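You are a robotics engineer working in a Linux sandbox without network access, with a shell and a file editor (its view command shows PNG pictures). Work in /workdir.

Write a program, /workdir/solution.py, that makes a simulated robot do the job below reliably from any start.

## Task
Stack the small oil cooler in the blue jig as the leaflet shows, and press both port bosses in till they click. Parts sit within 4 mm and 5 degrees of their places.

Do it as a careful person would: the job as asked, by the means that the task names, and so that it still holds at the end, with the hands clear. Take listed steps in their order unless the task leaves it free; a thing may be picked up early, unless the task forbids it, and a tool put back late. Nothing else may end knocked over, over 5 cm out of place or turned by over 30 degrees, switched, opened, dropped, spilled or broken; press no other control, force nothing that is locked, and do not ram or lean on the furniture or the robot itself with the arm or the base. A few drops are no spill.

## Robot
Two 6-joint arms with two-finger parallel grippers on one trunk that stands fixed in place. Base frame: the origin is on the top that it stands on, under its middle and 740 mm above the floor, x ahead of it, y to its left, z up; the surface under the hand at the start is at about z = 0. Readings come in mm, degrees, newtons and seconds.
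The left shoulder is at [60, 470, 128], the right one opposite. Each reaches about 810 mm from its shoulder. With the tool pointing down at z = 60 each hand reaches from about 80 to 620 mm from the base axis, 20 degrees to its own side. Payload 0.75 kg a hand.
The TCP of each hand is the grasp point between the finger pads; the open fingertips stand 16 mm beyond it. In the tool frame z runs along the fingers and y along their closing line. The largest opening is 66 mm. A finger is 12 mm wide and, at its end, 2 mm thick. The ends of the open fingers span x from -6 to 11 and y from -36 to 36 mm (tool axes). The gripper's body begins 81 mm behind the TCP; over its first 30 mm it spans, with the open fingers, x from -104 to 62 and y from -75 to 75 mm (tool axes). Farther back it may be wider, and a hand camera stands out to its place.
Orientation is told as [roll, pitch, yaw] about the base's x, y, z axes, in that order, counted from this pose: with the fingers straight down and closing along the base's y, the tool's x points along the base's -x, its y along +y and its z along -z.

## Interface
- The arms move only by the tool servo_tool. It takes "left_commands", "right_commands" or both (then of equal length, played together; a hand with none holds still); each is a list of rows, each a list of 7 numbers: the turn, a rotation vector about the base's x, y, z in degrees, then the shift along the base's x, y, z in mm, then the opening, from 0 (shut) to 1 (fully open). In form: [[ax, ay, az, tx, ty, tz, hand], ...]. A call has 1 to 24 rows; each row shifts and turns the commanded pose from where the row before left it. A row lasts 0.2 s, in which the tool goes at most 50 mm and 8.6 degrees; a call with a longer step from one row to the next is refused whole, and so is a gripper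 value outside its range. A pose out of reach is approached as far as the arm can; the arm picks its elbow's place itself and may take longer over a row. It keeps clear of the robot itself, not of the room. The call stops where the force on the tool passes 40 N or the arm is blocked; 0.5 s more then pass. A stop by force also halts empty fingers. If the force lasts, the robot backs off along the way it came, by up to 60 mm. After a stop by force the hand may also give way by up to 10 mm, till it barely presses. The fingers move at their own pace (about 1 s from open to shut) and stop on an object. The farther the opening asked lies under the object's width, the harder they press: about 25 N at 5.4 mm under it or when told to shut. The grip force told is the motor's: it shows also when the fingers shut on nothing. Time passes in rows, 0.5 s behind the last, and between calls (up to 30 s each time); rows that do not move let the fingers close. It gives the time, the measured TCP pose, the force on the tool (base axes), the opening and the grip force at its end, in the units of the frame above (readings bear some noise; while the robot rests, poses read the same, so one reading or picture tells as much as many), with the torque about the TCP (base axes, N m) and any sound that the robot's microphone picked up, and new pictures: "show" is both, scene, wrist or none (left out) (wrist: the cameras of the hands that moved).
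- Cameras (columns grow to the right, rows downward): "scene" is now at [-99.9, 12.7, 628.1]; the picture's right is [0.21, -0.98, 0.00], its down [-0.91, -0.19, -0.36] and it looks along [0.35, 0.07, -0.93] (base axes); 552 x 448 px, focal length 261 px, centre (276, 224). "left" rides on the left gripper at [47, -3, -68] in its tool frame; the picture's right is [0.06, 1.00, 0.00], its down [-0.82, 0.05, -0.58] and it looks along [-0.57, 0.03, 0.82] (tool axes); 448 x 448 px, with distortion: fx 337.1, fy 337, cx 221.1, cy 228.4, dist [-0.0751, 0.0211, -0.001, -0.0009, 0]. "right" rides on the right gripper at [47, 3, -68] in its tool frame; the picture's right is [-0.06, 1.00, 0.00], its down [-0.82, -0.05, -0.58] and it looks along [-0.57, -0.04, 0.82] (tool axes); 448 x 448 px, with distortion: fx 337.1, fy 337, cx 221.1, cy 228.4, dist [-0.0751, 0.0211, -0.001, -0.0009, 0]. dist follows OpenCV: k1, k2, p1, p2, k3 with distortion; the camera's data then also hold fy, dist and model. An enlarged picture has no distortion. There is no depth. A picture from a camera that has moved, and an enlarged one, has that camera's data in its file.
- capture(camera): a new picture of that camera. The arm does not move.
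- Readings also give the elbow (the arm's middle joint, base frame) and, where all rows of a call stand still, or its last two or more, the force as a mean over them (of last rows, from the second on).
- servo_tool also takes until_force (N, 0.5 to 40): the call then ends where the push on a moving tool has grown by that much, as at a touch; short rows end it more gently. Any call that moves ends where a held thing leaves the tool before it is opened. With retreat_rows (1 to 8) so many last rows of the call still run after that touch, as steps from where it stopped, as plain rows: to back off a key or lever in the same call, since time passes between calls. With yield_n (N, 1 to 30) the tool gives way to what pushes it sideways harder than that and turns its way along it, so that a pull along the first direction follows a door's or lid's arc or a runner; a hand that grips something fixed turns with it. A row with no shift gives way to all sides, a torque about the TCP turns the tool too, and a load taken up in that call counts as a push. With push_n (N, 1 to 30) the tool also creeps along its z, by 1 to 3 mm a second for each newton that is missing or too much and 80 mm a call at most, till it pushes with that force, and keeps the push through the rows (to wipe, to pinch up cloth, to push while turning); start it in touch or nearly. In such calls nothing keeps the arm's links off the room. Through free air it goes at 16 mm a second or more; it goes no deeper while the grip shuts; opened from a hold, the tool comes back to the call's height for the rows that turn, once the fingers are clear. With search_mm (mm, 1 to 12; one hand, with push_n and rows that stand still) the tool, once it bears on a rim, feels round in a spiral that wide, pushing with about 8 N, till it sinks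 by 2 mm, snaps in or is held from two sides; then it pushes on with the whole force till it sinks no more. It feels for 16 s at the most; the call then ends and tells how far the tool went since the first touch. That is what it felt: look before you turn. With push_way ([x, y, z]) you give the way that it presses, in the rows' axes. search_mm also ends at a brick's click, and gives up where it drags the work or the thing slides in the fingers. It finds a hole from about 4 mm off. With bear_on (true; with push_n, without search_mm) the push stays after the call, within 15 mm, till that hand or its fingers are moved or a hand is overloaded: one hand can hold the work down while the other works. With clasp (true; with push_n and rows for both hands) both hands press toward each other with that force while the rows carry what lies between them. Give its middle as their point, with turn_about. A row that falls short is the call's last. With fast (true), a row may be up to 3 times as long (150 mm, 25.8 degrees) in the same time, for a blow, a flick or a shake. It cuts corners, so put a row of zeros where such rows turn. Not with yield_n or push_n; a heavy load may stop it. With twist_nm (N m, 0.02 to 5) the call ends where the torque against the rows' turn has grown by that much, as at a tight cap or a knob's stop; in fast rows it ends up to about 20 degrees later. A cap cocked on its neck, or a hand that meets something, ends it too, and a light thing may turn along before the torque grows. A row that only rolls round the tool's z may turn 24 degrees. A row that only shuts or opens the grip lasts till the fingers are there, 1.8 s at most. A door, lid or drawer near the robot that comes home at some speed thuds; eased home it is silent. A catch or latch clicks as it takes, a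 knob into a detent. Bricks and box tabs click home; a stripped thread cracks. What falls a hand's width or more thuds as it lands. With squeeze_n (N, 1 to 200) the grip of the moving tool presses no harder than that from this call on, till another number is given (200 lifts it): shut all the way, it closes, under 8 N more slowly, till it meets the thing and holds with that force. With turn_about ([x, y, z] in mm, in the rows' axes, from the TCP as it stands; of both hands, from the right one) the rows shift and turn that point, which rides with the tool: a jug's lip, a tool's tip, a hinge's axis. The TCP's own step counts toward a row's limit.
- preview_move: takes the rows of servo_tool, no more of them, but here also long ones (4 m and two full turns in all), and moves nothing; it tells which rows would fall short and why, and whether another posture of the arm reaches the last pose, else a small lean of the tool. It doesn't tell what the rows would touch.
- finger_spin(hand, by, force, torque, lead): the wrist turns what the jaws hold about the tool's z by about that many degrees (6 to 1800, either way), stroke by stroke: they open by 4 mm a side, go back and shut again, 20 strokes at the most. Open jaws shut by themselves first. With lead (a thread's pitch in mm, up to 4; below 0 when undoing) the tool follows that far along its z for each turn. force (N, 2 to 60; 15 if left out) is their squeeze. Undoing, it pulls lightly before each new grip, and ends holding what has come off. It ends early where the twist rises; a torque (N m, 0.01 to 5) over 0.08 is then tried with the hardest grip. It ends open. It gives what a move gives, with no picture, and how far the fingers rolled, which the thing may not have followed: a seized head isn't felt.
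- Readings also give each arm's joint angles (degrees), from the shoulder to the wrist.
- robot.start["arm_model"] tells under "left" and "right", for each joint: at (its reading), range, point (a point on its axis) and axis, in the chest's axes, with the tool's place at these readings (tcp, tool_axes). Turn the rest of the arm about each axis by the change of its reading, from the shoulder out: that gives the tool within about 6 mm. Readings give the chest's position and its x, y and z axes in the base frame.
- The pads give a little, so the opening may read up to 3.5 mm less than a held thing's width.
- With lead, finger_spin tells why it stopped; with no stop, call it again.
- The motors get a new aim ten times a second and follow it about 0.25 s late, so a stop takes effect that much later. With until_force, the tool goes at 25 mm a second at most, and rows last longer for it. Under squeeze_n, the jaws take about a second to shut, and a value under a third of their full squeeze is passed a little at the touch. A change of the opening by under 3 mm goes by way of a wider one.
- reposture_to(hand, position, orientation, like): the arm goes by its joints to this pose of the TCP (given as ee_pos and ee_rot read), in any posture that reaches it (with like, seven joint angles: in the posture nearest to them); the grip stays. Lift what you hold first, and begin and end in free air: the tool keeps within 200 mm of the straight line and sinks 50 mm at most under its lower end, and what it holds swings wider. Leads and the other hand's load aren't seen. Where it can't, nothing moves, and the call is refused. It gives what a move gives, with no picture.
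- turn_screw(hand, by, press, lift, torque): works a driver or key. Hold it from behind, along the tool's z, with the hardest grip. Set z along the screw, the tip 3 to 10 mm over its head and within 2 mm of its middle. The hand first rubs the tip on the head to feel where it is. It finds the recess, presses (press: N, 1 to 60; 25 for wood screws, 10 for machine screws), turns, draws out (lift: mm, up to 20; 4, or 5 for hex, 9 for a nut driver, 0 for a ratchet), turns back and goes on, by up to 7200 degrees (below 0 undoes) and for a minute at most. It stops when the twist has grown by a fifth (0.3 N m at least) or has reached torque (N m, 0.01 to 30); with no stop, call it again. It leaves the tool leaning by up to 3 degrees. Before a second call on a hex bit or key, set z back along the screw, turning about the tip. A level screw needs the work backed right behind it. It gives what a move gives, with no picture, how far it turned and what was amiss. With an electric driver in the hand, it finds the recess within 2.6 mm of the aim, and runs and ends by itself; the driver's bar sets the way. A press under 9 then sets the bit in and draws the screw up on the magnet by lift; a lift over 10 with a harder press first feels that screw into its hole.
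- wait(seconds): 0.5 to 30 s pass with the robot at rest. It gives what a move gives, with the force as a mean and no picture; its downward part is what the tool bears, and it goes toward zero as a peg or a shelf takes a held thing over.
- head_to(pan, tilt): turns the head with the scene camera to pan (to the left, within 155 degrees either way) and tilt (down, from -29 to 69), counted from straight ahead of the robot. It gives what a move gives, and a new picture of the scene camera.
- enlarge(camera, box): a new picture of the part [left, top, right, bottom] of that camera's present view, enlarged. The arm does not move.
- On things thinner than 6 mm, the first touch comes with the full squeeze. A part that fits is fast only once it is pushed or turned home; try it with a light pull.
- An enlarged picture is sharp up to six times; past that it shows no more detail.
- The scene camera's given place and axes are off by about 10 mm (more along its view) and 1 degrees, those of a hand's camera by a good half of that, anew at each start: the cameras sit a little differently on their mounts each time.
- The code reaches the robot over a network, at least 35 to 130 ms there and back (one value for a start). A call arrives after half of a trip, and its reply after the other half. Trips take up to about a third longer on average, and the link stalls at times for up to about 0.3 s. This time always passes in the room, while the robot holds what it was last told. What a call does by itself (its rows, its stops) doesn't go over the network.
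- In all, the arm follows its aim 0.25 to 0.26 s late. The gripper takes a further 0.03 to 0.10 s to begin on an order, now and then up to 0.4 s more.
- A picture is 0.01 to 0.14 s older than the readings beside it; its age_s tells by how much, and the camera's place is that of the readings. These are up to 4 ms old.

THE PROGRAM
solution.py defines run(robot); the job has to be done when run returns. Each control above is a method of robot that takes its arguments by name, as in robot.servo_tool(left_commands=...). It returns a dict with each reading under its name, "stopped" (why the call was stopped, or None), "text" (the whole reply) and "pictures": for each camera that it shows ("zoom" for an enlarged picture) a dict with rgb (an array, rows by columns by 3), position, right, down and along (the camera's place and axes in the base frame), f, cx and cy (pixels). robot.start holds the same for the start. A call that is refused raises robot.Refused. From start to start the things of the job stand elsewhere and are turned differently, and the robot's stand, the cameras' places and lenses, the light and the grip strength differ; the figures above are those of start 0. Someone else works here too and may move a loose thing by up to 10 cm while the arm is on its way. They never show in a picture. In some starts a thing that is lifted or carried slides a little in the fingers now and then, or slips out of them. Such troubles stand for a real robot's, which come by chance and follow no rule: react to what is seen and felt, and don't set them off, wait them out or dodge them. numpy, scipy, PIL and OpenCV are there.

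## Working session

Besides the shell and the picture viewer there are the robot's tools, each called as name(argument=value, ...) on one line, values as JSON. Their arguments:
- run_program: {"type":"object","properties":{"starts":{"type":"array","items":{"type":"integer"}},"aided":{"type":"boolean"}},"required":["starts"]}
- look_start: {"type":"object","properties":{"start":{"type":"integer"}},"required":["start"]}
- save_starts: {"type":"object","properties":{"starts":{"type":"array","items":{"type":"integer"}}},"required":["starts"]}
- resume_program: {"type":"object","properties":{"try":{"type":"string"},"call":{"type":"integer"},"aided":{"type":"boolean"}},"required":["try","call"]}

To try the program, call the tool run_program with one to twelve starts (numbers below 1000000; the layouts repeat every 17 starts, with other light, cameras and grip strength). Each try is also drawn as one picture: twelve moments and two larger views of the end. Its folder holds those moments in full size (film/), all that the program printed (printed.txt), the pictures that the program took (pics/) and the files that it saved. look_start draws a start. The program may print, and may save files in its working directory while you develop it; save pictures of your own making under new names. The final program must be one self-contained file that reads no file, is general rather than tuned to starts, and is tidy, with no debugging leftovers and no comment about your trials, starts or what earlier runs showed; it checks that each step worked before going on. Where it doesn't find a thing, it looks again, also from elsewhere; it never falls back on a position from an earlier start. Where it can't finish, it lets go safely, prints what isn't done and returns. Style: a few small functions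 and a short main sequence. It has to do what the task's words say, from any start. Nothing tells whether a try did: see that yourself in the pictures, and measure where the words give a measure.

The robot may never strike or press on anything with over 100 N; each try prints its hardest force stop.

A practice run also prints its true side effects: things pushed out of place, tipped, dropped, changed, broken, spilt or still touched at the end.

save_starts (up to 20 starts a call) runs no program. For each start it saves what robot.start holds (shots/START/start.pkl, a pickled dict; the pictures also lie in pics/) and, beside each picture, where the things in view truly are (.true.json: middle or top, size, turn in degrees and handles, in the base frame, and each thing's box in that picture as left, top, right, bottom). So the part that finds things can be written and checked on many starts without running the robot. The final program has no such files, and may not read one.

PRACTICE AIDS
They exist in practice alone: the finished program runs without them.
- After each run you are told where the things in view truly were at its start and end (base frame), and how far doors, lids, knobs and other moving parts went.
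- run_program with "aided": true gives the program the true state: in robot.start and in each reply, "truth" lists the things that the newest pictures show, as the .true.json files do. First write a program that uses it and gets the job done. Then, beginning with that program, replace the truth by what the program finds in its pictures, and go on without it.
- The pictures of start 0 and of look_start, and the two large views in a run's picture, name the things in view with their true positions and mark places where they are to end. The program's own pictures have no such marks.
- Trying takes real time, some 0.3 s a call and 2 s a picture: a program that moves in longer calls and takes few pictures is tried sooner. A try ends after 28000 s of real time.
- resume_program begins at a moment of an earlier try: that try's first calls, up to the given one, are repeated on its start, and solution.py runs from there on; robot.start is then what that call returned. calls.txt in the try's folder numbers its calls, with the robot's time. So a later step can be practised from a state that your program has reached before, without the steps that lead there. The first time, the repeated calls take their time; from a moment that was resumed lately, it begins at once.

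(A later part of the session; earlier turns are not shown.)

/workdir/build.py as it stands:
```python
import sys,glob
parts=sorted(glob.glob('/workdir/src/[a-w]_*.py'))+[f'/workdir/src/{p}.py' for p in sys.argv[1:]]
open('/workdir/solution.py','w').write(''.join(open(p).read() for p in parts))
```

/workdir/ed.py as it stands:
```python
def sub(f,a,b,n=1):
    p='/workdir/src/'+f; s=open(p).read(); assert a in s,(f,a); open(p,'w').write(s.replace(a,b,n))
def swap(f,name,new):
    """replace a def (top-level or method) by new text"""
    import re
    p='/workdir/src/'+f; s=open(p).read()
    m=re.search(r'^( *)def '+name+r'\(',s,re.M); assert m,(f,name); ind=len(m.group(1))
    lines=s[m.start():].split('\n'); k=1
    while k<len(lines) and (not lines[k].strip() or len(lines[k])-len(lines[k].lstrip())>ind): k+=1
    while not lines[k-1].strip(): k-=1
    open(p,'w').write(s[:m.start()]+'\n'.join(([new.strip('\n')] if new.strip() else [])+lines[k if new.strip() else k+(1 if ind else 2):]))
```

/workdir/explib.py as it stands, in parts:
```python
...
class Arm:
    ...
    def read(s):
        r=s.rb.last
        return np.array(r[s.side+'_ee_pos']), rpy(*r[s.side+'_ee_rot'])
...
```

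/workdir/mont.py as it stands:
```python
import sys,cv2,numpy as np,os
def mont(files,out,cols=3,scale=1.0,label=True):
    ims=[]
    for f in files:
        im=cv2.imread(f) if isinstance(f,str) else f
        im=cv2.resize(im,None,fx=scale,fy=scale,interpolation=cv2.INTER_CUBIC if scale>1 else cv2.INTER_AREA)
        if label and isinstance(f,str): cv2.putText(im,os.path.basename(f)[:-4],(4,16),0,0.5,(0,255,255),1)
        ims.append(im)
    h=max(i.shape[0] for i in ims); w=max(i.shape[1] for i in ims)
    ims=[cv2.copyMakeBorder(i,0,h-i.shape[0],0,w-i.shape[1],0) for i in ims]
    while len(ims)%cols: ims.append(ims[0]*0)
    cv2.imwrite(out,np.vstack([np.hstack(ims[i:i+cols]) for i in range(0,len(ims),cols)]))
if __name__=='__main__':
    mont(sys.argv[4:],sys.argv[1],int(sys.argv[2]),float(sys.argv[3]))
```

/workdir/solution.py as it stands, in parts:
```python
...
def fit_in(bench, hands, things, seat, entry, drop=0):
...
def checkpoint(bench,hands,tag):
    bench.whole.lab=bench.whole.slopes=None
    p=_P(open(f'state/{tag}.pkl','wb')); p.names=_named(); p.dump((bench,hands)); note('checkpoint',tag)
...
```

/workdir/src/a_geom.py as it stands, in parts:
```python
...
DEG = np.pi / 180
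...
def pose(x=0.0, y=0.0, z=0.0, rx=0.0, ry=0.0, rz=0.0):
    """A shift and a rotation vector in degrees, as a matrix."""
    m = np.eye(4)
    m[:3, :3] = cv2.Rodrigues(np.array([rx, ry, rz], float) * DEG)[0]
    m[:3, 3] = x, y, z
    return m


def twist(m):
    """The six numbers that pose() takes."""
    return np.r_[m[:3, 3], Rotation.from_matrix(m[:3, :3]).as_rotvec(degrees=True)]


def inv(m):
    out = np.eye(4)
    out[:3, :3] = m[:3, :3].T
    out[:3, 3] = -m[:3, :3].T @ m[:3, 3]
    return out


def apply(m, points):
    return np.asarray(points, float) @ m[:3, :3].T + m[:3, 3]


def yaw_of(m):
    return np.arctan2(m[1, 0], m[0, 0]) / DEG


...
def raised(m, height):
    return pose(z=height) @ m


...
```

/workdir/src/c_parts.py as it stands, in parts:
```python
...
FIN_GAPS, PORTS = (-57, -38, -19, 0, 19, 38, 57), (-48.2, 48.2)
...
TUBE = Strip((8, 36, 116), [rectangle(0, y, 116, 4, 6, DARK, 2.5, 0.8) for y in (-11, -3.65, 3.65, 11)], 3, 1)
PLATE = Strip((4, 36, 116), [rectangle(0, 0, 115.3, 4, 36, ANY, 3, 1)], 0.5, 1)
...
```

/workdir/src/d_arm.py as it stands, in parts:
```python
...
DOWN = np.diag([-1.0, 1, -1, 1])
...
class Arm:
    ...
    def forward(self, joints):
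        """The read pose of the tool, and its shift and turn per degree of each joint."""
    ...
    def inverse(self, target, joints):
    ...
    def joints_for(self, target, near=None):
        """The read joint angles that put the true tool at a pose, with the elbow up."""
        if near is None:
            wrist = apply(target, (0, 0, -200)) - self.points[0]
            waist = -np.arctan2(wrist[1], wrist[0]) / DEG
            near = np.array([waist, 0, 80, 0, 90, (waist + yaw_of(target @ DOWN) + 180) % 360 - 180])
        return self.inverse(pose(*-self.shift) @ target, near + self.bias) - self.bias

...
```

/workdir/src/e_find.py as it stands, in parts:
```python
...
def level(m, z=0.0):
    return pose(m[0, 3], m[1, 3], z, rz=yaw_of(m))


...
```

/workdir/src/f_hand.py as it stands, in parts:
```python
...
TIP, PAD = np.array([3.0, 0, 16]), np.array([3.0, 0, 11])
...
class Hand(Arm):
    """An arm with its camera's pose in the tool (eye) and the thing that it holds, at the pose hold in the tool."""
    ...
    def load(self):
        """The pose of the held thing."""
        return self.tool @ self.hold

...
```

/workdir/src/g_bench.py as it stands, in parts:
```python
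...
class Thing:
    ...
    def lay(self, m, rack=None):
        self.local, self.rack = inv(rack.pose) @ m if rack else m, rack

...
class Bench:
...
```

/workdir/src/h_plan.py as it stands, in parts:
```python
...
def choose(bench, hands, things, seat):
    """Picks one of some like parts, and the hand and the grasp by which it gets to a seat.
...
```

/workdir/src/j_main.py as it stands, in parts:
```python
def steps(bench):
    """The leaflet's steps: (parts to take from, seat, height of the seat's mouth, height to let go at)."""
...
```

```bash
cd /workdir; cat > tmp/t.py <<'E'
import pickle,sys
for s in (8,14,2):
    L=pickle.load(open(f'runs/017_start{s}/log.pkl','rb'))
    print('-----',s,len(L))
    for i,(n,kw,r) in list(enumerate(L))[-14:]:
        if n=='preview_move':
            k=list(kw)[0]; print(i,n,k,len(kw[k]),r['text'][:500].replace('\n',' | '))
        else: print(i,n,r.get('right_ee_pos'),r.get('right_ee_rot'),r.get('right_joint angles'),r.get('left_ee_pos'))
E
python3 tmp/t.py
```

```text
----- 8 318
304 servo_tool [313.9, -163.5, 147.8] [-1.0, -20.9, 91.3] [43.0, 0.1, 0.0, 108.1, 17.4, 58.1, -55.6] [316.6, 474.5, 262.2]
305 servo_tool [315.7, -161.5, 123.7] [-1.3, -21.1, 91.5] [43.1, 1.9, 0.0, 110.8, 18.4, 53.4, -57.5] [316.5, 474.7, 262.2]
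306 capture None None None None
307 servo_tool [316.7, -162.0, 109.8] [-0.9, -21.9, 91.0] [42.5, 3.0, 0.0, 112.6, 20.3, 50.7, -59.4] [316.5, 474.7, 262.2]
308 servo_tool [316.4, -162.6, 96.5] [-1.2, -22.0, 91.1] [42.5, 3.8, 0.0, 114.4, 21.1, 47.9, -60.7] [316.5, 474.7, 262.3]
309 servo_tool [316.5, -162.3, 96.7] [-1.2, -22.1, 90.9] [42.5, 3.8, 0.0, 114.4, 21.1, 47.8, -60.5] [316.5, 474.7, 262.3]
310 servo_tool [317.6, -159.9, 235.7] [-1.2, -22.7, 91.2] [42.4, -2.6, 0.0, 94.6, 16.8, 72.4, -51.5] [316.6, 474.7, 262.3]
311 capture None None None None
312 preview_move right_commands 19 right hand would fall short: row 12, 13, 14, 15, 16, 17, 18, 19 (row 12: joint 6 at its end (1 is at the shoulder); short by 41.0 mm and 16.0 degrees; another posture of the arm reaches the last pose)
313 preview_move right_commands 19 right hand would fall short: row 12, 13, 14, 15, 16, 17, 18, 19 (row 12: joint 6 at its end (1 is at the shoulder); short by 31.0 mm and 19.0 degrees; another posture of the arm reaches the last pose)
314 preview_move right_commands 20 right hand would fall short: row 13, 14, 15, 16, 17, 18, 19, 20 (row 13: joint 6 at its end (1 is at the shoulder); short by 15.0 mm and 18.0 degrees; another posture of the arm reaches the last pose)
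315 preview_move right_commands 20 right hand would fall short: row 13, 14, 15, 16, 17, 18, 19, 20 (row 13: joint 6 at its end (1 is at the shoulder); short by 15.0 mm and 18.0 degrees; another posture of the arm reaches the last pose)
316 preview_move right_commands 19 right hand would fall short: row 12, 13, 14, 15, 16, 17, 18, 19 (row 12: joint 6 at its end (1 is at the shoulder); short by 32.0 mm and 21.0 degrees; another posture of the arm reaches the last pose)
317 preview_move right_commands 19 right hand would fall short: row 12, 13, 14, 15, 16, 17, 18, 19 (row 12: joint 6 at its end (1 is at the shoulder); short by 13.0 mm and 16.0 degrees; another posture of the arm reaches the last pose)
----- 14 122
108 servo_tool [297.4, 44.0, 88.1] [-4.8, -27.2, 96.8] [61.2, 28.9, 0.0, 79.9, 15.6, 47.0, -42.7] [306.0, 485.8, 253.9]
109 servo_tool [298.9, 44.0, 84.7] [-4.9, -27.0, 96.4] [61.2, 29.3, 0.0, 79.9, 15.2, 46.6, -42.1] [306.0, 485.8, 253.9]
110 servo_tool [299.6, 45.9, 89.1] [-4.9, -27.2, 96.5] [61.2, 29.3, 0.0, 79.0, 15.2, 47.3, -42.1] [306.0, 485.8, 253.9]
111 servo_tool [298.2, 44.9, 87.6] [-4.7, -27.0, 96.6] [61.2, 29.3, 0.0, 79.3, 15.4, 47.4, -42.3] [306.0, 485.8, 254.0]
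112 servo_tool [299.3, 46.0, 88.2] [-4.9, -27.3, 96.5] [61.2, 29.3, 0.0, 79.3, 15.3, 47.0, -42.2] [306.0, 485.8, 254.0]
113 servo_tool [298.5, 44.7, 87.7] [-4.6, -26.9, 96.5] [61.2, 29.3, 0.0, 79.3, 15.3, 47.5, -42.2] [306.0, 485.8, 254.0]
114 servo_tool [299.0, 44.6, 87.8] [-4.8, -26.9, 96.6] [61.2, 29.3, 0.0, 79.2, 15.1, 47.5, -42.2] [306.0, 485.8, 254.0]
115 servo_tool [304.4, 44.6, 222.4] [-5.0, -26.3, 94.7] [61.2, 26.5, 0.0, 57.6, 10.4, 71.3, -33.6] [306.1, 485.8, 254.0]
116 capture None None None None
117 preview_move right_commands 17 right hand would fall short: row 11, 12, 13, 14, 15, 16, 17 (row 11: joint 6 at its end (1 is at the shoulder); short by 29.0 mm and 18.0 degrees; another posture of the arm reaches the last pose)
118 preview_move right_commands 17 right hand would fall short: row 11, 12, 13, 14, 15, 16, 17 (row 11: joint 6 at its end (1 is at the shoulder); short by 17.0 mm and 21.0 degrees; another posture of the arm reaches the last pose)
119 preview_move right_commands 17 right hand would fall short: row 11, 12, 13, 14, 15, 16, 17 (row 11: joint 6 at its end (1 is at the shoulder); short by 18.0 mm and 24.0 degrees; another posture of the arm reaches the last pose)
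120 preview_move right_commands 17 right hand would fall short: row 11, 12, 13, 14, 15, 16, 17 (row 11: joint 6 at its end (1 is at the shoulder); short by 13.0 mm and 21.0 degrees; another posture of the arm reaches the last pose)
121 preview_move right_commands 17 right hand would fall short: row 11, 12, 13, 14, 15, 16, 17 (row 11: joint 6 at its end (1 is at the shoulder); short by 13.0 mm and 21.0 degrees; another posture of the arm reaches the last pose)
----- 2 326
312 enlarge None None None None
313 servo_tool [318.2, -470.9, 263.7] [0.7, 14.9, -0.2] [-0.7, -9.3, 0.0, 94.9, 0.6, 109.4, -0.3] [114.8, 4.2, 142.3]
314 servo_tool [318.2, -470.9, 263.7] [0.7, 14.9, -0.2] [-0.7, -9.3, 0.0, 94.9, 0.6, 109.4, -0.3] [115.7, 0.5, 143.5]
315 servo_tool [318.2, -470.9, 263.7] [0.7, 14.9, -0.2] [-0.7, -9.3, 0.0, 94.9, 0.6, 109.4, -0.3] [116.4, -0.3, 143.5]
316 servo_tool [318.2, -470.9, 263.7] [0.7, 14.9, -0.2] [-0.7, -9.3, 0.0, 94.9, 0.6, 109.4, -0.3] [116.6, 0.3, 143.4]
317 capture None None None None
318 enlarge None None None None
319 servo_tool [318.2, -470.9, 263.7] [0.7, 14.9, -0.2] [-0.7, -9.3, 0.0, 94.9, 0.6, 109.4, -0.3] [117.0, 0.4, 132.8]
320 servo_tool [318.2, -470.9, 263.7] [0.7, 14.9, -0.2] [-0.7, -9.3, 0.0, 94.9, 0.6, 109.4, -0.3] [116.8, 0.6, 118.1]
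321 servo_tool [318.2, -470.9, 263.7] [0.7, 14.9, -0.2] [-0.7, -9.3, 0.0, 94.9, 0.6, 109.4, -0.3] [116.8, 0.6, 118.0]
322 servo_tool [318.2, -470.9, 263.7] [0.7, 14.9, -0.2] [-0.7, -9.3, 0.0, 94.9, 0.6, 109.4, -0.3] [117.3, -0.4, 168.5]
323 preview_move left_commands 12 every row is in reach
324 servo_tool [318.2, -470.9, 263.7] [0.7, 14.9, -0.2] [-0.7, -9.3, 0.0, 94.9, 0.6, 109.4, -0.3] [241.9, 306.8, 287.9]
325 enlarge None None None None
```

View /workdir/runs/017_start8/film.png

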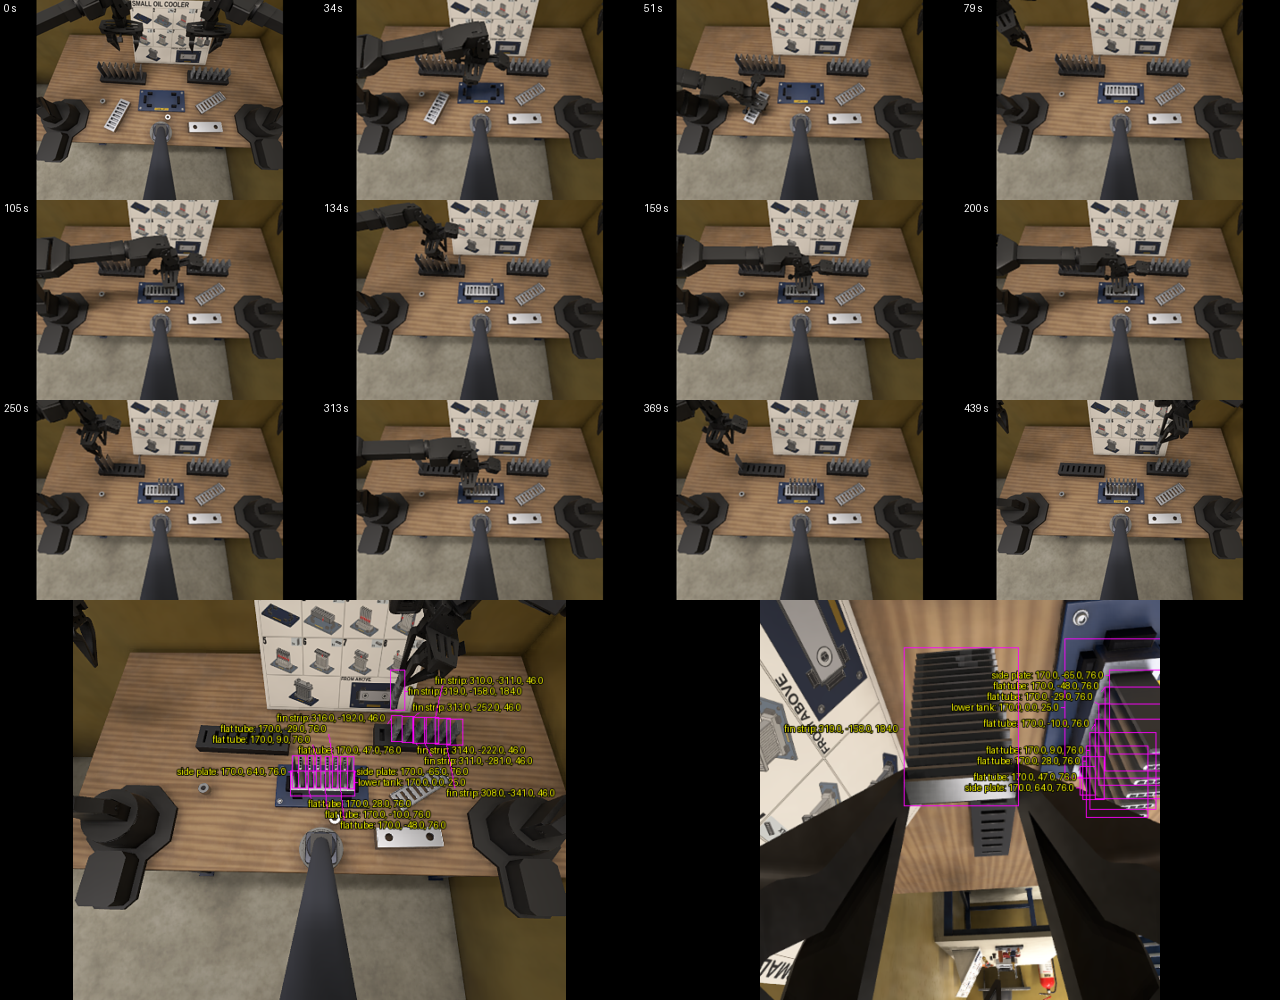

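```bash
cd /workdir; cat > tmp/off.py <<'E'
import sys; sys.path.insert(0,'/workdir')
import pickle,glob,numpy as np
np.set_printoptions(precision=1,suppress=True,linewidth=200)
src=''.join(open(p).read() for p in sorted(glob.glob('/workdir/src/[a-w]_*.py')))
exec(compile(src,'sol','exec'),globals())
class RB:
    def preview_move(s,**k): return {'text':'ok'}
_rb=RB()
class _U(pickle.Unpickler):
    def persistent_load(s,k): return _rb if k=='robot' else globals()[k]
def restore(run,tag): return _U(open(f'/workdir/runs/{run}/state/{tag}.pkl','rb')).load()
def note(*a): print(*a)
def dbg(*a): pass
E
cat > tmp/t.py <<'E'
exec(open('/workdir/tmp/off.py').read())
bench,hands=restore('017_start8',9)
print(hands[1].limits)
L=pickle.load(open('runs/017_start8/log.pkl','rb'))
print(L[0][2]['arm_model']['right'])
h=hands[1]
h.note(L[310][2])
for i in (312,):
    rows=L[i][1]['right_commands']; m=h.forward(h.joints)[0]; q=h.joints
    for r in rows:
        p=m[:3,3]+r[3:6]; m=pose(0,0,0,*r[:3])@m; m[:3,3]=p
        q=h.inverse(m,q); print(p,q)
print([ (i,r['text']) for i,(n,k,r) in enumerate(L) if n=='preview_move' and i>288][:8])
E
python3 tmp/t.py
```

```text
[[-175. -104.    2. -175. -105. -175.]
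 [ 175.   70.  178.  175.  126.  175.]]
{'at': [50.47, 8.97, 0.0, 80.47, 0.02, 91.23, 50.38], 'range': [[-175.0, 175.0], [-104.0, 70.0], [0.0, 0.0], [2.0, 178.0], [-175.0, 175.0], [-105.0, 126.0], [-175.0, 175.0]], 'point': [[60.0, -470.0, -48.0], [60.0, -470.0, 0.0], [60.0, -470.0, 0.0], [127.2, -388.6, 287.1], [254.5, -234.3, 289.0], [318.1, -157.2, 290.0], [317.3, -158.1, 185.3]], 'axis': [[0.0, 0.0, 1.0], [-0.7713, 0.6364, 0.0], [0.0, 0.0, 0.0], [-0.7713, 0.6364, 0.0], [0.6364, 0.7713, 0.0098], [-0.7713, 0.6364, 0.0004], [-0.0077, -0.0088, -0.9999]], 'slides': [False, False, False, False, False, False, False], 'tcp': [316.7, -158.9, 90.3], 'tool_axes': [[-1.0, -0.0008, 0.007], [-0.0009, 1.0, -0.0088], [-0.007, -0.0088, -0.9999]]}
[ 318.9 -174.3  238.5] [ 40.1  -2.9  94.1  17.9  76.1 -38.3]
[ 317.9 -194.7  250.1] [ 37.8  -5.1  94.2  17.7  79.3 -17.4]
[ 315.5 -215.2  261.4] [35.5 -7.4 94.4 17.2 82.5  3.6]
[ 311.8 -235.7  272.5] [33.5 -9.8 94.5 16.5 85.6 24.8]
[ 306.7 -256.   283.3] [ 31.5 -12.1  94.5  15.5  88.8  46.2]
[ 300.1 -276.2  293.9] [ 29.7 -14.4  94.3  14.3  92.3  67.7]
[ 292.1 -295.9  304.2] [ 28.1 -16.5  93.9  13.   95.9  89.3]
[ 282.7 -315.1  314.3] [ 26.5 -18.5  93.4  11.5  99.8 110.9]
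[ 271.9 -333.7  324. ] [ 25.  -20.2  92.6  10.1 104.  132.4]
[ 270.2 -334.6  330.1] [ 26.  -19.6  90.7   8.9 106.1 153.9]
[ 285.8 -298.1  328. ] [ 31.9 -14.3  86.3   7.8 103.9 175.2]
[ 296.1 -257.3  323.8] [ 37.7  -8.9  81.8   7.1 101.9 196.4]
[ 300.1 -213.2  317.4] [ 43.2  -3.4  77.2   6.6  99.9 217.5]
[ 297.2 -166.7  309. ] [ 48.7   2.   72.5   6.3  98.  238.6]
[ 286.9 -118.9  298.5] [ 54.1   7.3  67.9   6.3  95.9 259.5]
[268.8 -71.2 286.1] [ 59.5  12.4  63.5   6.3  93.6 280.5]
[243.  -24.8 271.7] [ 65.   17.4  59.3   6.4  90.9 301.4]
[209.4  19.1 255.6] [ 70.5  22.1  55.5   6.5  87.8 322.2]
[168.6  59.1 237.6] [ 76.   26.6  52.2   6.4  84.3 343.1]
[(291, 'every row is in reach'), (292, 'every row is in reach'), (294, 'every row is in reach'), (295, 'every row is in reach'), (299, 'every row is in reach'), (300, 'every row is in reach'), (303, 'every row is in reach'), (312, 'right hand would fall short: row 12, 13, 14, 15, 16, 17, 18, 19 (row 12: joint 6 at its end (1 is at the shoulder); short by 41.0 mm and 16.0 degrees; another posture of the arm reaches the last pose)')]
```

```bash
cd /workdir; python3 - <<'E'
from ed import *
sub('d_arm.py','''            waist = -np.arctan2(wrist[1], wrist[0]) / DEG
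            near = np.array([waist, 0, 80, 0, 90, (waist + yaw_of(target @ DOWN) + 180) % 360 - 180])
''','''            heading, sense = np.arctan2(wrist[1], wrist[0]) / DEG, np.sign(self.axes[0, 2])
            near = np.array([sense * heading, 0, 80, 0, 90, sense * (heading - yaw_of(target @ DOWN))])
            return (self.joints_for(target, near) + 180) % 360 - 180
''')
E
cat > tmp/t.py <<'E'
exec(open('/workdir/tmp/off.py').read())
d=pickle.load(open('tmp/sv.pkl','rb'))
print(type(d), list(d)[:3] if isinstance(d,dict) else len(d))
k=list(d)[0] if isinstance(d,dict) else 0
print(d[k])
E
python3 tmp/t.py | cut -c1-300 | head -60; ls shots; cat tmp/sv.py
```

```text
<class 'dict'> [0, 1, 2]
{'b1': array([[  1. ,  -0. ,  -0. ,  24.4],
       [ -0. ,   1. ,  -0. , 115.7],
       [  0. ,   0. ,   1. ,   3.9],
       [  0. ,   0. ,   0. ,   1. ]]), 'b2': array([[  1. ,  -0. ,  -0. , 206.9],
       [ -0. ,   1. ,  -0. , 480.3],
       [  0. ,   0. ,   1. ,  -0.3],
       [  0. ,   0. ,   0. ,   1. ]]), 'head': array([[  -0.2,   -1. ,    0. ,  178.8],
       [   1. ,   -0.2,    0. , -252.7],
       [  -0. ,    0. ,    1. ,    6.1],
       [   0. ,    0. ,    0. ,    1. ]]), 'cover': array([[   0.3,   -0.9,   -0. ,   27.5],
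       [   0.9,    0.3,    0. , -207.5],
       [  -0. ,   -0. ,    1. ,    7.2],
       [   0. ,    0. ,    0. ,    1. ]]), 'jig': array([[  0. ,   1. ,  -0. , 178.1],
       [ -1. ,   0. ,   0. , -10.4],
       [  0. ,   0. ,   1. ,   4.2],
       [  0. ,   0. ,   0. ,   1. ]]), 'tank': array([[  0.2,  -1. ,  -0. , 103.6],
       [  1. ,   0.2,   0. , 296.4],
       [ -0. ,  -0. ,   1. ,  -0. ],
       [  0. ,   0. ,   0. ,   1. ]]), 'fins': array([[  -0. ,   -1. ,   -0. ,  301.3],
       [   1. ,   -0. ,    0. , -187.1],
       [  -0. ,   -0. ,    1. ,    8. ],
       [   0. ,    0. ,    0. ,    1. ]]), 'rack': array([[ -0.3,  -1. ,  -0. , 277.1],
       [  1. ,  -0.3,   0. , 187.8],
       [ -0. ,  -0. ,   1. ,   2. ],
       [  0. ,   0. ,   0. ,   1. ]])}
0
1
10
11
12
13
14
15
16
2
3
4
5
6
7
8
9
import sys,time; sys.path.insert(0,'/workdir')
from dev import *
globals().update(load('a_geom','b_vision','c_parts','e_find'))
from mont import mont
res=pickle.load(open('tmp/sv.pkl','rb'))
for run in sorted(glob.glob('runs/00[67]_*'),key=lambda r:int(r.split('start')[1])):
    n=int(run.split('start')[1]); t=time.time()
    vs=[View(loadpic(f)) for f in pics(run) if 'zoom' in f or '002_scene' in f][::-1]
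    m,sh,sd=refine(JIG.edges,res[n]['jig'],vs,own=JIG.solids,spread=(20,20,20,1.5,1.5,5))
    C=level(m)@inv(m)
    for v in vs: v.camera=C@v.camera
    f=scan(LEAFLET,vs,[])
    s,m=max(f,key=lambda a:a[0])
    print(n,round(time.time()-t),twist(C)[3:5],sd[2:5],[round((C@m)[2,3]) for k,m in res[n].items()],np.sort([a for a,b in f])[::-1][:3],twist(m@pose(y=-80)).round(),flush=True)
```

```bash
cd /workdir; cat > tmp/lay.py <<'E'
exec(open('/workdir/tmp/off.py').read())
SV=pickle.load(open('/workdir/tmp/sv.pkl','rb'))
def layout(n):
    st=pickle.load(open(f'/workdir/shots/{n}/start.pkl','rb'))
    rb=RB(); rb.start=st
    b=Bench(rb); hands=[Hand(rb,s) for s in('left','right')]
    r=SV[n]
    for t,k in ((b.jig,'jig'),(b.tank,'tank'),(b.header,'head'),(b.cover,'cover'),(b.bosses[0],'b1'),(b.bosses[1],'b2'),(b.racks[0],'rack'),(b.racks[1],'fins')): t.lay(level(r[k]))
    j=b.jig.pose; b.leaflet.lay(level(j)@pose(0,LEAFY.get(n,330)))
    return b,hands
LEAFY={}
if __name__=='__main__' and 'show' in sys.argv:
  for n in range(17):
    b,h=layout(n)
    print(n,*[f"{t.name.split()[0]}({t.pose[0,3]:.0f},{t.pose[1,3]:.0f},{yaw_of(t.pose):.0f})" for t in [b.jig,*b.loose,*b.racks]])
  for run in ('017_start8','017_start2','017_start14','017_start15'):
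    b,h=restore(run,0); print(run,twist(inv(b.jig.pose)@b.leaflet.pose),twist(b.leaflet.pose))
E
python3 tmp/lay.py show
```

```text
0 jig(178,-10,-90) lower(104,296,78) header(179,-253,100) upper(28,-208,71) boss(24,116,-0) boss(207,480,-0) tube(277,188,105) fin(301,-187,90)
1 jig(165,7,-88) lower(169,337,85) header(204,-222,92) upper(48,-255,105) boss(196,180,-0) boss(90,356,-0) tube(294,249,85) fin(315,-288,89)
2 jig(118,-38,-91) lower(13,169,176) header(86,-272,74) upper(-38,-209,105) boss(-48,310,-0) boss(252,121,-0) tube(161,246,90) fin(206,-365,86)
3 jig(175,-9,-90) lower(60,160,61) header(126,-223,103) upper(20,-167,99) boss(164,367,-0) boss(191,424,-0) tube(275,226,99) fin(259,-290,92)
4 jig(122,-45,-90) lower(50,280,88) header(46,-298,93) upper(-44,-230,94) boss(-18,101,-0) boss(389,167,-0) tube(204,271,87) fin(201,-328,102)
5 jig(173,15,-90) lower(20,188,86) header(153,-225,93) upper(39,-261,57) boss(92,159,-0) boss(262,74,-0) tube(248,287,90) fin(432,-132,87)
6 jig(118,-49,-89) lower(75,286,98) header(105,-257,83) upper(-10,-245,118) boss(-24,235,-0) boss(227,47,-0) tube(225,263,78) fin(219,-288,83)
7 jig(163,57,-90) lower(9,253,75) header(148,-252,84) upper(27,-158,123) boss(308,145,-0) boss(78,30,0) tube(240,347,96) fin(280,-156,82)
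8 jig(178,-7,-91) lower(94,209,157) header(171,-263,121) upper(37,-210,91) boss(167,299,-0) boss(84,-37,0) tube(314,207,86) fin(318,-262,86)
9 jig(189,-4,-90) lower(164,299,58) header(143,-213,64) upper(36,-211,85) boss(332,30,-0) boss(329,98,-0) tube(309,283,103) fin(294,-296,72)
10 jig(120,-0,-90) lower(21,197,25) header(4,-232,96) upper(321,-232,36) boss(24,295,-0) boss(84,333,-0) tube(204,320,80) fin(182,-268,83)
11 jig(119,-1,-90) lower(57,282,16) header(100,-222,84) upper(-17,-252,92) boss(338,304,-0) boss(323,392,-0) tube(210,289,90) fin(212,-289,78)
12 jig(153,8,-90) lower(256,-7,89) header(124,-251,91) upper(21,-283,120) boss(60,301,-0) boss(4,110,-0) tube(212,332,82) fin(232,-240,76)
13 jig(131,-39,-90) lower(57,182,102) header(101,-282,36) upper(-25,-209,90) boss(-7,298,0) boss(-57,126,0) tube(222,167,120) fin(244,-334,94)
14 jig(183,-109,-90) lower(131,302,74) header(90,-274,126) upper(337,-168,100) boss(174,93,-0) boss(29,270,-0) tube(317,112,89) fin(261,-390,90)
15 jig(174,-9,-90) lower(93,158,34) header(164,-259,83) upper(32,-284,77) boss(57,280,-0) boss(291,77,-0) tube(307,298,94) fin(294,-274,103)
16 jig(178,-64,-90) lower(84,300,136) header(154,-296,84) upper(42,-257,95) boss(23,164,-0) boss(364,283,-0) tube(237,227,85) fin(287,-236,74)
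017_start8 [ 45.6 325.5   0.    0.    0.   -1. ] [503.5 -58.3   0.   -0.   -0.  -92. ]
017_start2 [-47.3 306.4   0.    0.    0.    7.4] [424.5   6.5   0.    0.    0.  -83.2]
017_start14 [-22.4 318.6   0.    0.    0.   -1.1] [502.1 -84.    0.   -0.   -0.  -90.7]
017_start15 [ 10.  306.5   0.    0.    0.    2.4] [480.3 -16.9   0.    0.    0.  -87.1]
```

```bash
cd /workdir; sed -i 's/LEAFY.get(n,330)/LEAFY.get(n,315)/' tmp/lay.py; cat > tmp/pl.py <<'E'
exec(open('/workdir/tmp/lay.py').read())
import time
def allsteps(b):
    yield from steps(b)
    for x in PORTS: yield b.bosses, b.cover.pose@pose(x,0,30.5-10), 10, 0
for n in [int(a) for a in sys.argv[1:]] or range(17):
    b,hands=layout(n); out=[]; t=time.time()
    for things,seat,entry,drop in allsteps(b):
        things = sorted([t for t in things if t.rack is not b.jig], key=lambda t: t.pose[1, 3])
        try:
            thing, hand, grasp, turn, height = choose(b, hands, things[::max(1, len(things) - 1)], raised(seat, drop))
            g=apply(grasp,PAD)
            out.append(f"{thing.name[:2]}{hand.side[0].upper()}{-twist(grasp @ DOWN)[4]:.0f}"+(f"z{g[2]:.0f}" if thing.shape in(TUBE,PLATE) and g[2]>77 else '')+(f"x{g[0]:.0f}" if abs(g[0])>1 else ''))
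            for h in hands: h.place=b.jig if h is hand else None
        except Trouble as e: thing=things[0]; turn=0; out.append(f'**{thing.name}**')
        thing.lay(seat@pose(rz=turn),b.jig)
    print(n,round(time.time()-t),*out,flush=True)
E
(python3 tmp/pl.py 0 1 2 3 4 5 6 7 8 > tmp/o1 &  python3 tmp/pl.py 9 10 11 12 13 14 15 16 > tmp/o2; wait); cat tmp/o1 tmp/o2 | sed 's/-0/0/g'
```

```text
0 10 loL-10 tuL10 tuL10 tuL10 tuL10 tuL0 tuL0 siL20 siL0 fiR20 fiR10 fiR10 fiR0 fiR0 fiR0 fiR0 heR0 upR0 boL20 boL0
1 10 loL0 tuL0 tuL10 tuL10 tuL0 tuL0 tuL0 siL20z91 siL0 fiR20 fiR20 fiR10 fiR10 fiR0 fiR0 fiR0 heR0 upR0 boL10 boL-20
2 8 loL0 tuL10 tuL20z91 tuL10 tuL10 tuL10 tuL0 siL20 siL0 fiR10 fiR0 fiR0 fiR0 fiR20 fiR40 **fin strip 1** heR0 upR0 boR30 boL0
3 10 loL10 tuL10 tuL10 tuL10 tuL10 tuL0 tuL0 siL20 siL0 fiR20 fiR10 fiR10 fiR0 fiR0 fiR0 fiR0 heR0 upR0 boL-20 boL-10
4 8 loL0 tuL10 tuL20 tuL10 tuL10 tuL10 tuL0 siL30z91 siL0z106 fiR10 fiR0 fiR0 fiR0 fiR10 fiR0 fiR0 heR-10 upR10x-18 boL30 **boss 2**
5 9 loL0 tuL0 tuL10 tuL10 tuL0 tuL0 tuL0 siL20z91 siL0 fiR20 **fin strip 2** **fin strip 3** **fin strip 4** **fin strip 5** **fin strip 6** **fin strip 7** heR0x-22 upR0 boL10 boL-10
6 9 loL0x22 tuL10 tuL20 tuL20 tuL10 tuL10 tuL0 siL30z91 siL0 fiR10 fiR0 fiR0 fiR20 fiR10 fiR0 fiR10 heR0x-22 upR10x-18 boR10 boL0
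7 9 loL0 tuL0 tuL0 tuL0 tuL0 tuL0 tuL0 siL10 siL0 fiL30 fiR30 fiR20 fiR20 fiR10 fiR10 fiR10 heR10 upR10 boL0 **boss 2**
8 10 loL0 tuL10 tuL10 tuL10 tuL10 tuL0 tuL0 siL20 siL0 fiR20 fiR10 fiR10 fiR10 fiR0 fiR0 fiR0 heR0 upR0 boL10 **boss 2**
9 11 loL0 tuL10 tuL10 tuL10 tuL10 tuL0 tuL0 siL20 siL0 fiR20 fiR10 fiR10 fiR10 fiR0 fiR0 fiR0 heR0 upR0 boR20 boL0
10 8 loL0 tuL0 tuL10 tuL10 tuL0 tuL0z106 tuL0z106 siL20 siL10 fiR20 fiR10 fiR10 fiR0 fiR0 fiR0 fiR10 heR0 upR10x-18 boL-10 boL-10
11 9 loL0 tuL0 tuL10 tuL10 tuL0 tuL0 tuL0 siL20 siL10z106 fiR20 fiR10 fiR10 fiR0 fiR0 fiR0 fiR10 heR0 upR0 boL10 boL0
12 10 loR0 tuL0 tuL10 tuL10 tuL0 tuL0 tuL0 siL20z91 siL0 fiR20 fiR20 fiR10 fiR10 fiR0 fiR0 fiR0 heR0 upR0 boL10 boL0
13 9 loL0 tuL10 tuL20 tuL10 tuL10 tuL10 tuL0 siL30z106 siL0 fiR10 fiR0 fiR0 fiR0 fiR0 fiR0 fiR0 heR0 upR0 boL20 boL0
14 10 loL10x-22 tuL30 tuR20 tuR30z91 tuL30z91 tuL20 tuL20 siR20 siL20 fiR0 fiR0 fiR0 fiR0 fiR0 fiR0 fiR0 heR0 upR0 boR20 boL20
15 11 loL0 tuL10 tuL10 tuL10 tuL10 tuL0 tuL0 siL20 siL0 fiR20 fiR10 fiR10 fiR0 fiR0 fiR0 fiR0 heR0 upR0 boL10 boL0
16 10 loL0 tuL20 tuL30z91 tuL20 tuL20 tuL10 tuL10 siR30 siL10 fiR10 fiR0 fiR0 fiR0 fiR0 fiR0 fiR0 heR0 upR0 boL30 boL10
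```

```bash
cd /workdir; grep checkpoint runs/017_start8/log.txt | tail -2; grep checkpoint runs/017_start2/log.txt | tail -1; sed -n '288,293p' runs/017_start8/calls.txt | cut -c1-150; cat > src/x_res.py <<'E'

def run(robot):
    bench, hands = restore(RUN, FIRST)
    for i, step in enumerate(steps(bench)):
        if i < FIRST: continue
        if i == LAST: break
        checkpoint(bench, hands, i)
        fit_in(bench, hands, *step)
E
cat > res.sh <<'E'
#!/bin/bash
# res.sh run first last
cd /workdir; python3 build.py x_res x_dbg; echo "RUN,FIRST,LAST='$1',$2,$3" >> solution.py; grep "checkpoint $2\$" runs/$1/log.txt
E
chmod +x res.sh; ./res.sh 017_start8 9 12; cat shots/5/pics/*scene*.true.json | python3 -c "
import json,sys
d=json.load(sys.stdin)
for t in (d if isinstance(d,list) else d.get('things',d)): print(str(t)[:200])"
```

```text
259 checkpoint 8
290 checkpoint 9
325 checkpoint 9
288 405.2 s preview_move
289 409.0 s servo_tool
290 409.0 s enlarge
291 409.6 s preview_move
292 409.7 s preview_move
293 413.6 s servo_tool
290 checkpoint 9
{'name': 'lower tank', 'centre': [19.0, 176.0, 15.0], 'size': [160.0, 54.0, 30.0], 'yaw': -94.0, 'tilt': 0, 'foot_top_z': [0.0, 30.0], 'box': [157, 260, 232, 290]}
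{'name': 'flat tube', 'centre': [246.0, 346.0, 64.0], 'size': [8.0, 36.0, 116.0], 'yaw': -90.0, 'tilt': 0, 'foot_top_z': [6.0, 122.0], 'box': [119, 161, 143, 195]}
{'name': 'flat tube', 'centre': [245.0, 316.0, 64.0], 'size': [8.0, 36.0, 116.0], 'yaw': -90.0, 'tilt': 0, 'foot_top_z': [6.0, 122.0], 'box': [132, 161, 154, 195]}
{'name': 'flat tube', 'centre': [245.0, 286.0, 64.0], 'size': [8.0, 36.0, 116.0], 'yaw': -90.0, 'tilt': 0, 'foot_top_z': [6.0, 122.0], 'box': [145, 161, 166, 195]}
{'name': 'flat tube', 'centre': [245.0, 256.0, 64.0], 'size': [8.0, 36.0, 116.0], 'yaw': -90.0, 'tilt': 0, 'foot_top_z': [6.0, 122.0], 'box': [158, 162, 177, 195]}
{'name': 'flat tube', 'centre': [245.0, 226.0, 64.0], 'size': [8.0, 36.0, 116.0], 'yaw': -90.0, 'tilt': 0, 'foot_top_z': [6.0, 122.0], 'box': [171, 162, 189, 196]}
{'name': 'flat tube', 'centre': [245.0, 196.0, 64.0], 'size': [8.0, 36.0, 116.0], 'yaw': -90.0, 'tilt': 0, 'foot_top_z': [6.0, 122.0], 'box': [184, 162, 200, 196]}
{'name': 'side plate', 'centre': [246.0, 374.0, 64.0], 'size': [4.0, 36.0, 116.0], 'yaw': -90.0, 'tilt': 2, 'foot_top_z': [6.0, 122.0], 'box': [108, 161, 131, 195]}
{'name': 'side plate', 'centre': [245.0, 164.0, 64.0], 'size': [4.0, 36.0, 116.0], 'yaw': -90.0, 'tilt': 2, 'foot_top_z': [6.0, 122.0], 'box': [200, 162, 211, 196]}
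{'name': 'fin strip', 'centre': [244.0, -212.0, 46.0], 'size': [10.0, 36.0, 80.0], 'yaw': -70.0, 'tilt': 0, 'foot_top_z': [6.0, 86.0], 'box': [346, 174, 362, 198]}
{'name': 'fin strip', 'centre': [254.0, -240.0, 46.0], 'size': [10.0, 36.0, 80.0], 'yaw': -70.0, 'tilt': 0, 'foot_top_z': [6.0, 86.0], 'box': [359, 170, 373, 195]}
{'name': 'fin strip', 'centre': [264.0, -268.0, 46.0], 'size': [10.0, 36.0, 80.0], 'yaw': -70.0, 'tilt': 0, 'foot_top_z': [6.0, 86.0], 'box': [369, 167, 384, 192]}
{'name': 'fin strip', 'centre': [275.0, -296.0, 46.0], 'size': [10.0, 36.0, 80.0], 'yaw': -70.0, 'tilt': 0, 'foot_top_z': [6.0, 86.0], 'box': [379, 164, 394, 188]}
{'name': 'fin strip', 'centre': [285.0, -324.0, 46.0], 'size': [10.0, 36.0, 80.0], 'yaw': -70.0, 'tilt': 0, 'foot_top_z': [6.0, 86.0], 'box': [389, 160, 405, 185]}
{'name': 'fin strip', 'centre': [296.0, -352.0, 46.0], 'size': [10.0, 36.0, 80.0], 'yaw': -70.0, 'tilt': 0, 'foot_top_z': [6.0, 86.0], 'box': [399, 157, 415, 182]}
{'name': 'fin strip', 'centre': [306.0, -381.0, 46.0], 'size': [10.0, 36.0, 80.0], 'yaw': -70.0, 'tilt': 0, 'foot_top_z': [6.0, 86.0], 'box': [408, 154, 425, 179]}
```

resume_program(try="017_start8", call=290)

```text
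start 8: the program ran to its end; ended at 489 s after 67 calls; force stops 0; side effects: stack fin0 is still touched; picture: runs/018_start8/film.png
truly, at the start (base frame, mm): lower tank middle [82.0, 213.0, 15.0], turned -21.0 degrees; flat tube middle [304.0, 291.0, 64.0], turned -92.0 degrees; flat tube middle [303.0, 261.0, 64.0], turned -92.0 degrees; flat tube middle [302.0, 231.0, 64.0], turned -92.0 degrees; flat tube middle [301.0, 202.0, 64.0], turned -92.0 degrees; flat tube middle [299.0, 172.0, 64.0], turned -92.0 degrees; flat tube middle [298.0, 142.0, 64.0], turned -92.0 degrees; side plate middle [305.0, 319.0, 64.0], turned -92.0 degrees; side plate middle [297.0, 110.0, 64.0], turned -92.0 degrees; fin strip middle [317.0, -162.0, 46.0], turned -93.0 degrees; fin strip middle [316.0, -192.0, 46.0], turned -93.0 degrees; fin strip middle [314.0, -222.0, 46.0], turned -93.0 degrees; fin strip middle [313.0, -252.0, 46.0], turned -93.0 degrees; fin strip middle [311.0, -282.0, 46.0], turned -93.0 degrees; fin strip middle [310.0, -312.0, 46.0], turned -93.0 degrees; fin strip middle [308.0, -342.0, 46.0], turned -93.0 degrees
truly, at the end (base frame, mm): lower tank middle [170.0, 0.0, 25.0], turned -90.0 degrees; flat tube middle [171.0, 44.0, 76.0], turned -90.0 degrees; flat tube middle [170.0, 28.0, 76.0], turned -90.0 degrees; flat tube middle [170.0, 9.0, 76.0], turned -90.0 degrees; flat tube middle [170.0, -10.0, 76.0], turned -90.0 degrees; flat tube middle [170.0, -29.0, 76.0], turned -90.0 degrees; flat tube middle [170.0, -48.0, 76.0], turned -90.0 degrees; side plate middle [170.0, 64.0, 76.0], turned -90.0 degrees; side plate middle [170.0, -65.0, 76.0], turned -91.0 degrees; fin strip middle [169.0, 53.0, 172.0],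 turned -89.0 degrees; fin strip middle [316.0, -192.0, 46.0], turned -93.0 degrees; fin strip middle [315.0, -222.0, 46.0], turned -93.0 degrees; fin strip middle [313.0, -252.0, 46.0], turned -93.0 degrees; fin strip middle [312.0, -282.0, 46.0], turned -93.0 degrees; fin strip middle [310.0, -312.0, 46.0], turned -93.0 degrees; fin strip middle [308.0, -342.0, 46.0], turned -93.0 degrees
line 1117, in fit_in
    place(bench, hand, seat @ pose(rz=turn), entry, height, drop)
    ~~~~~^^^^^^^^^^^^^^^^^^^^^^^^^^^^^^^^^^^^^^^^^^^^^^^^^^^^^^^^
  File "solution.py", line 1090, in place
    raise Trouble(f"the {thing.name} does not go in")
<run_path>.Trouble: the fin strip 7 does not go in
```

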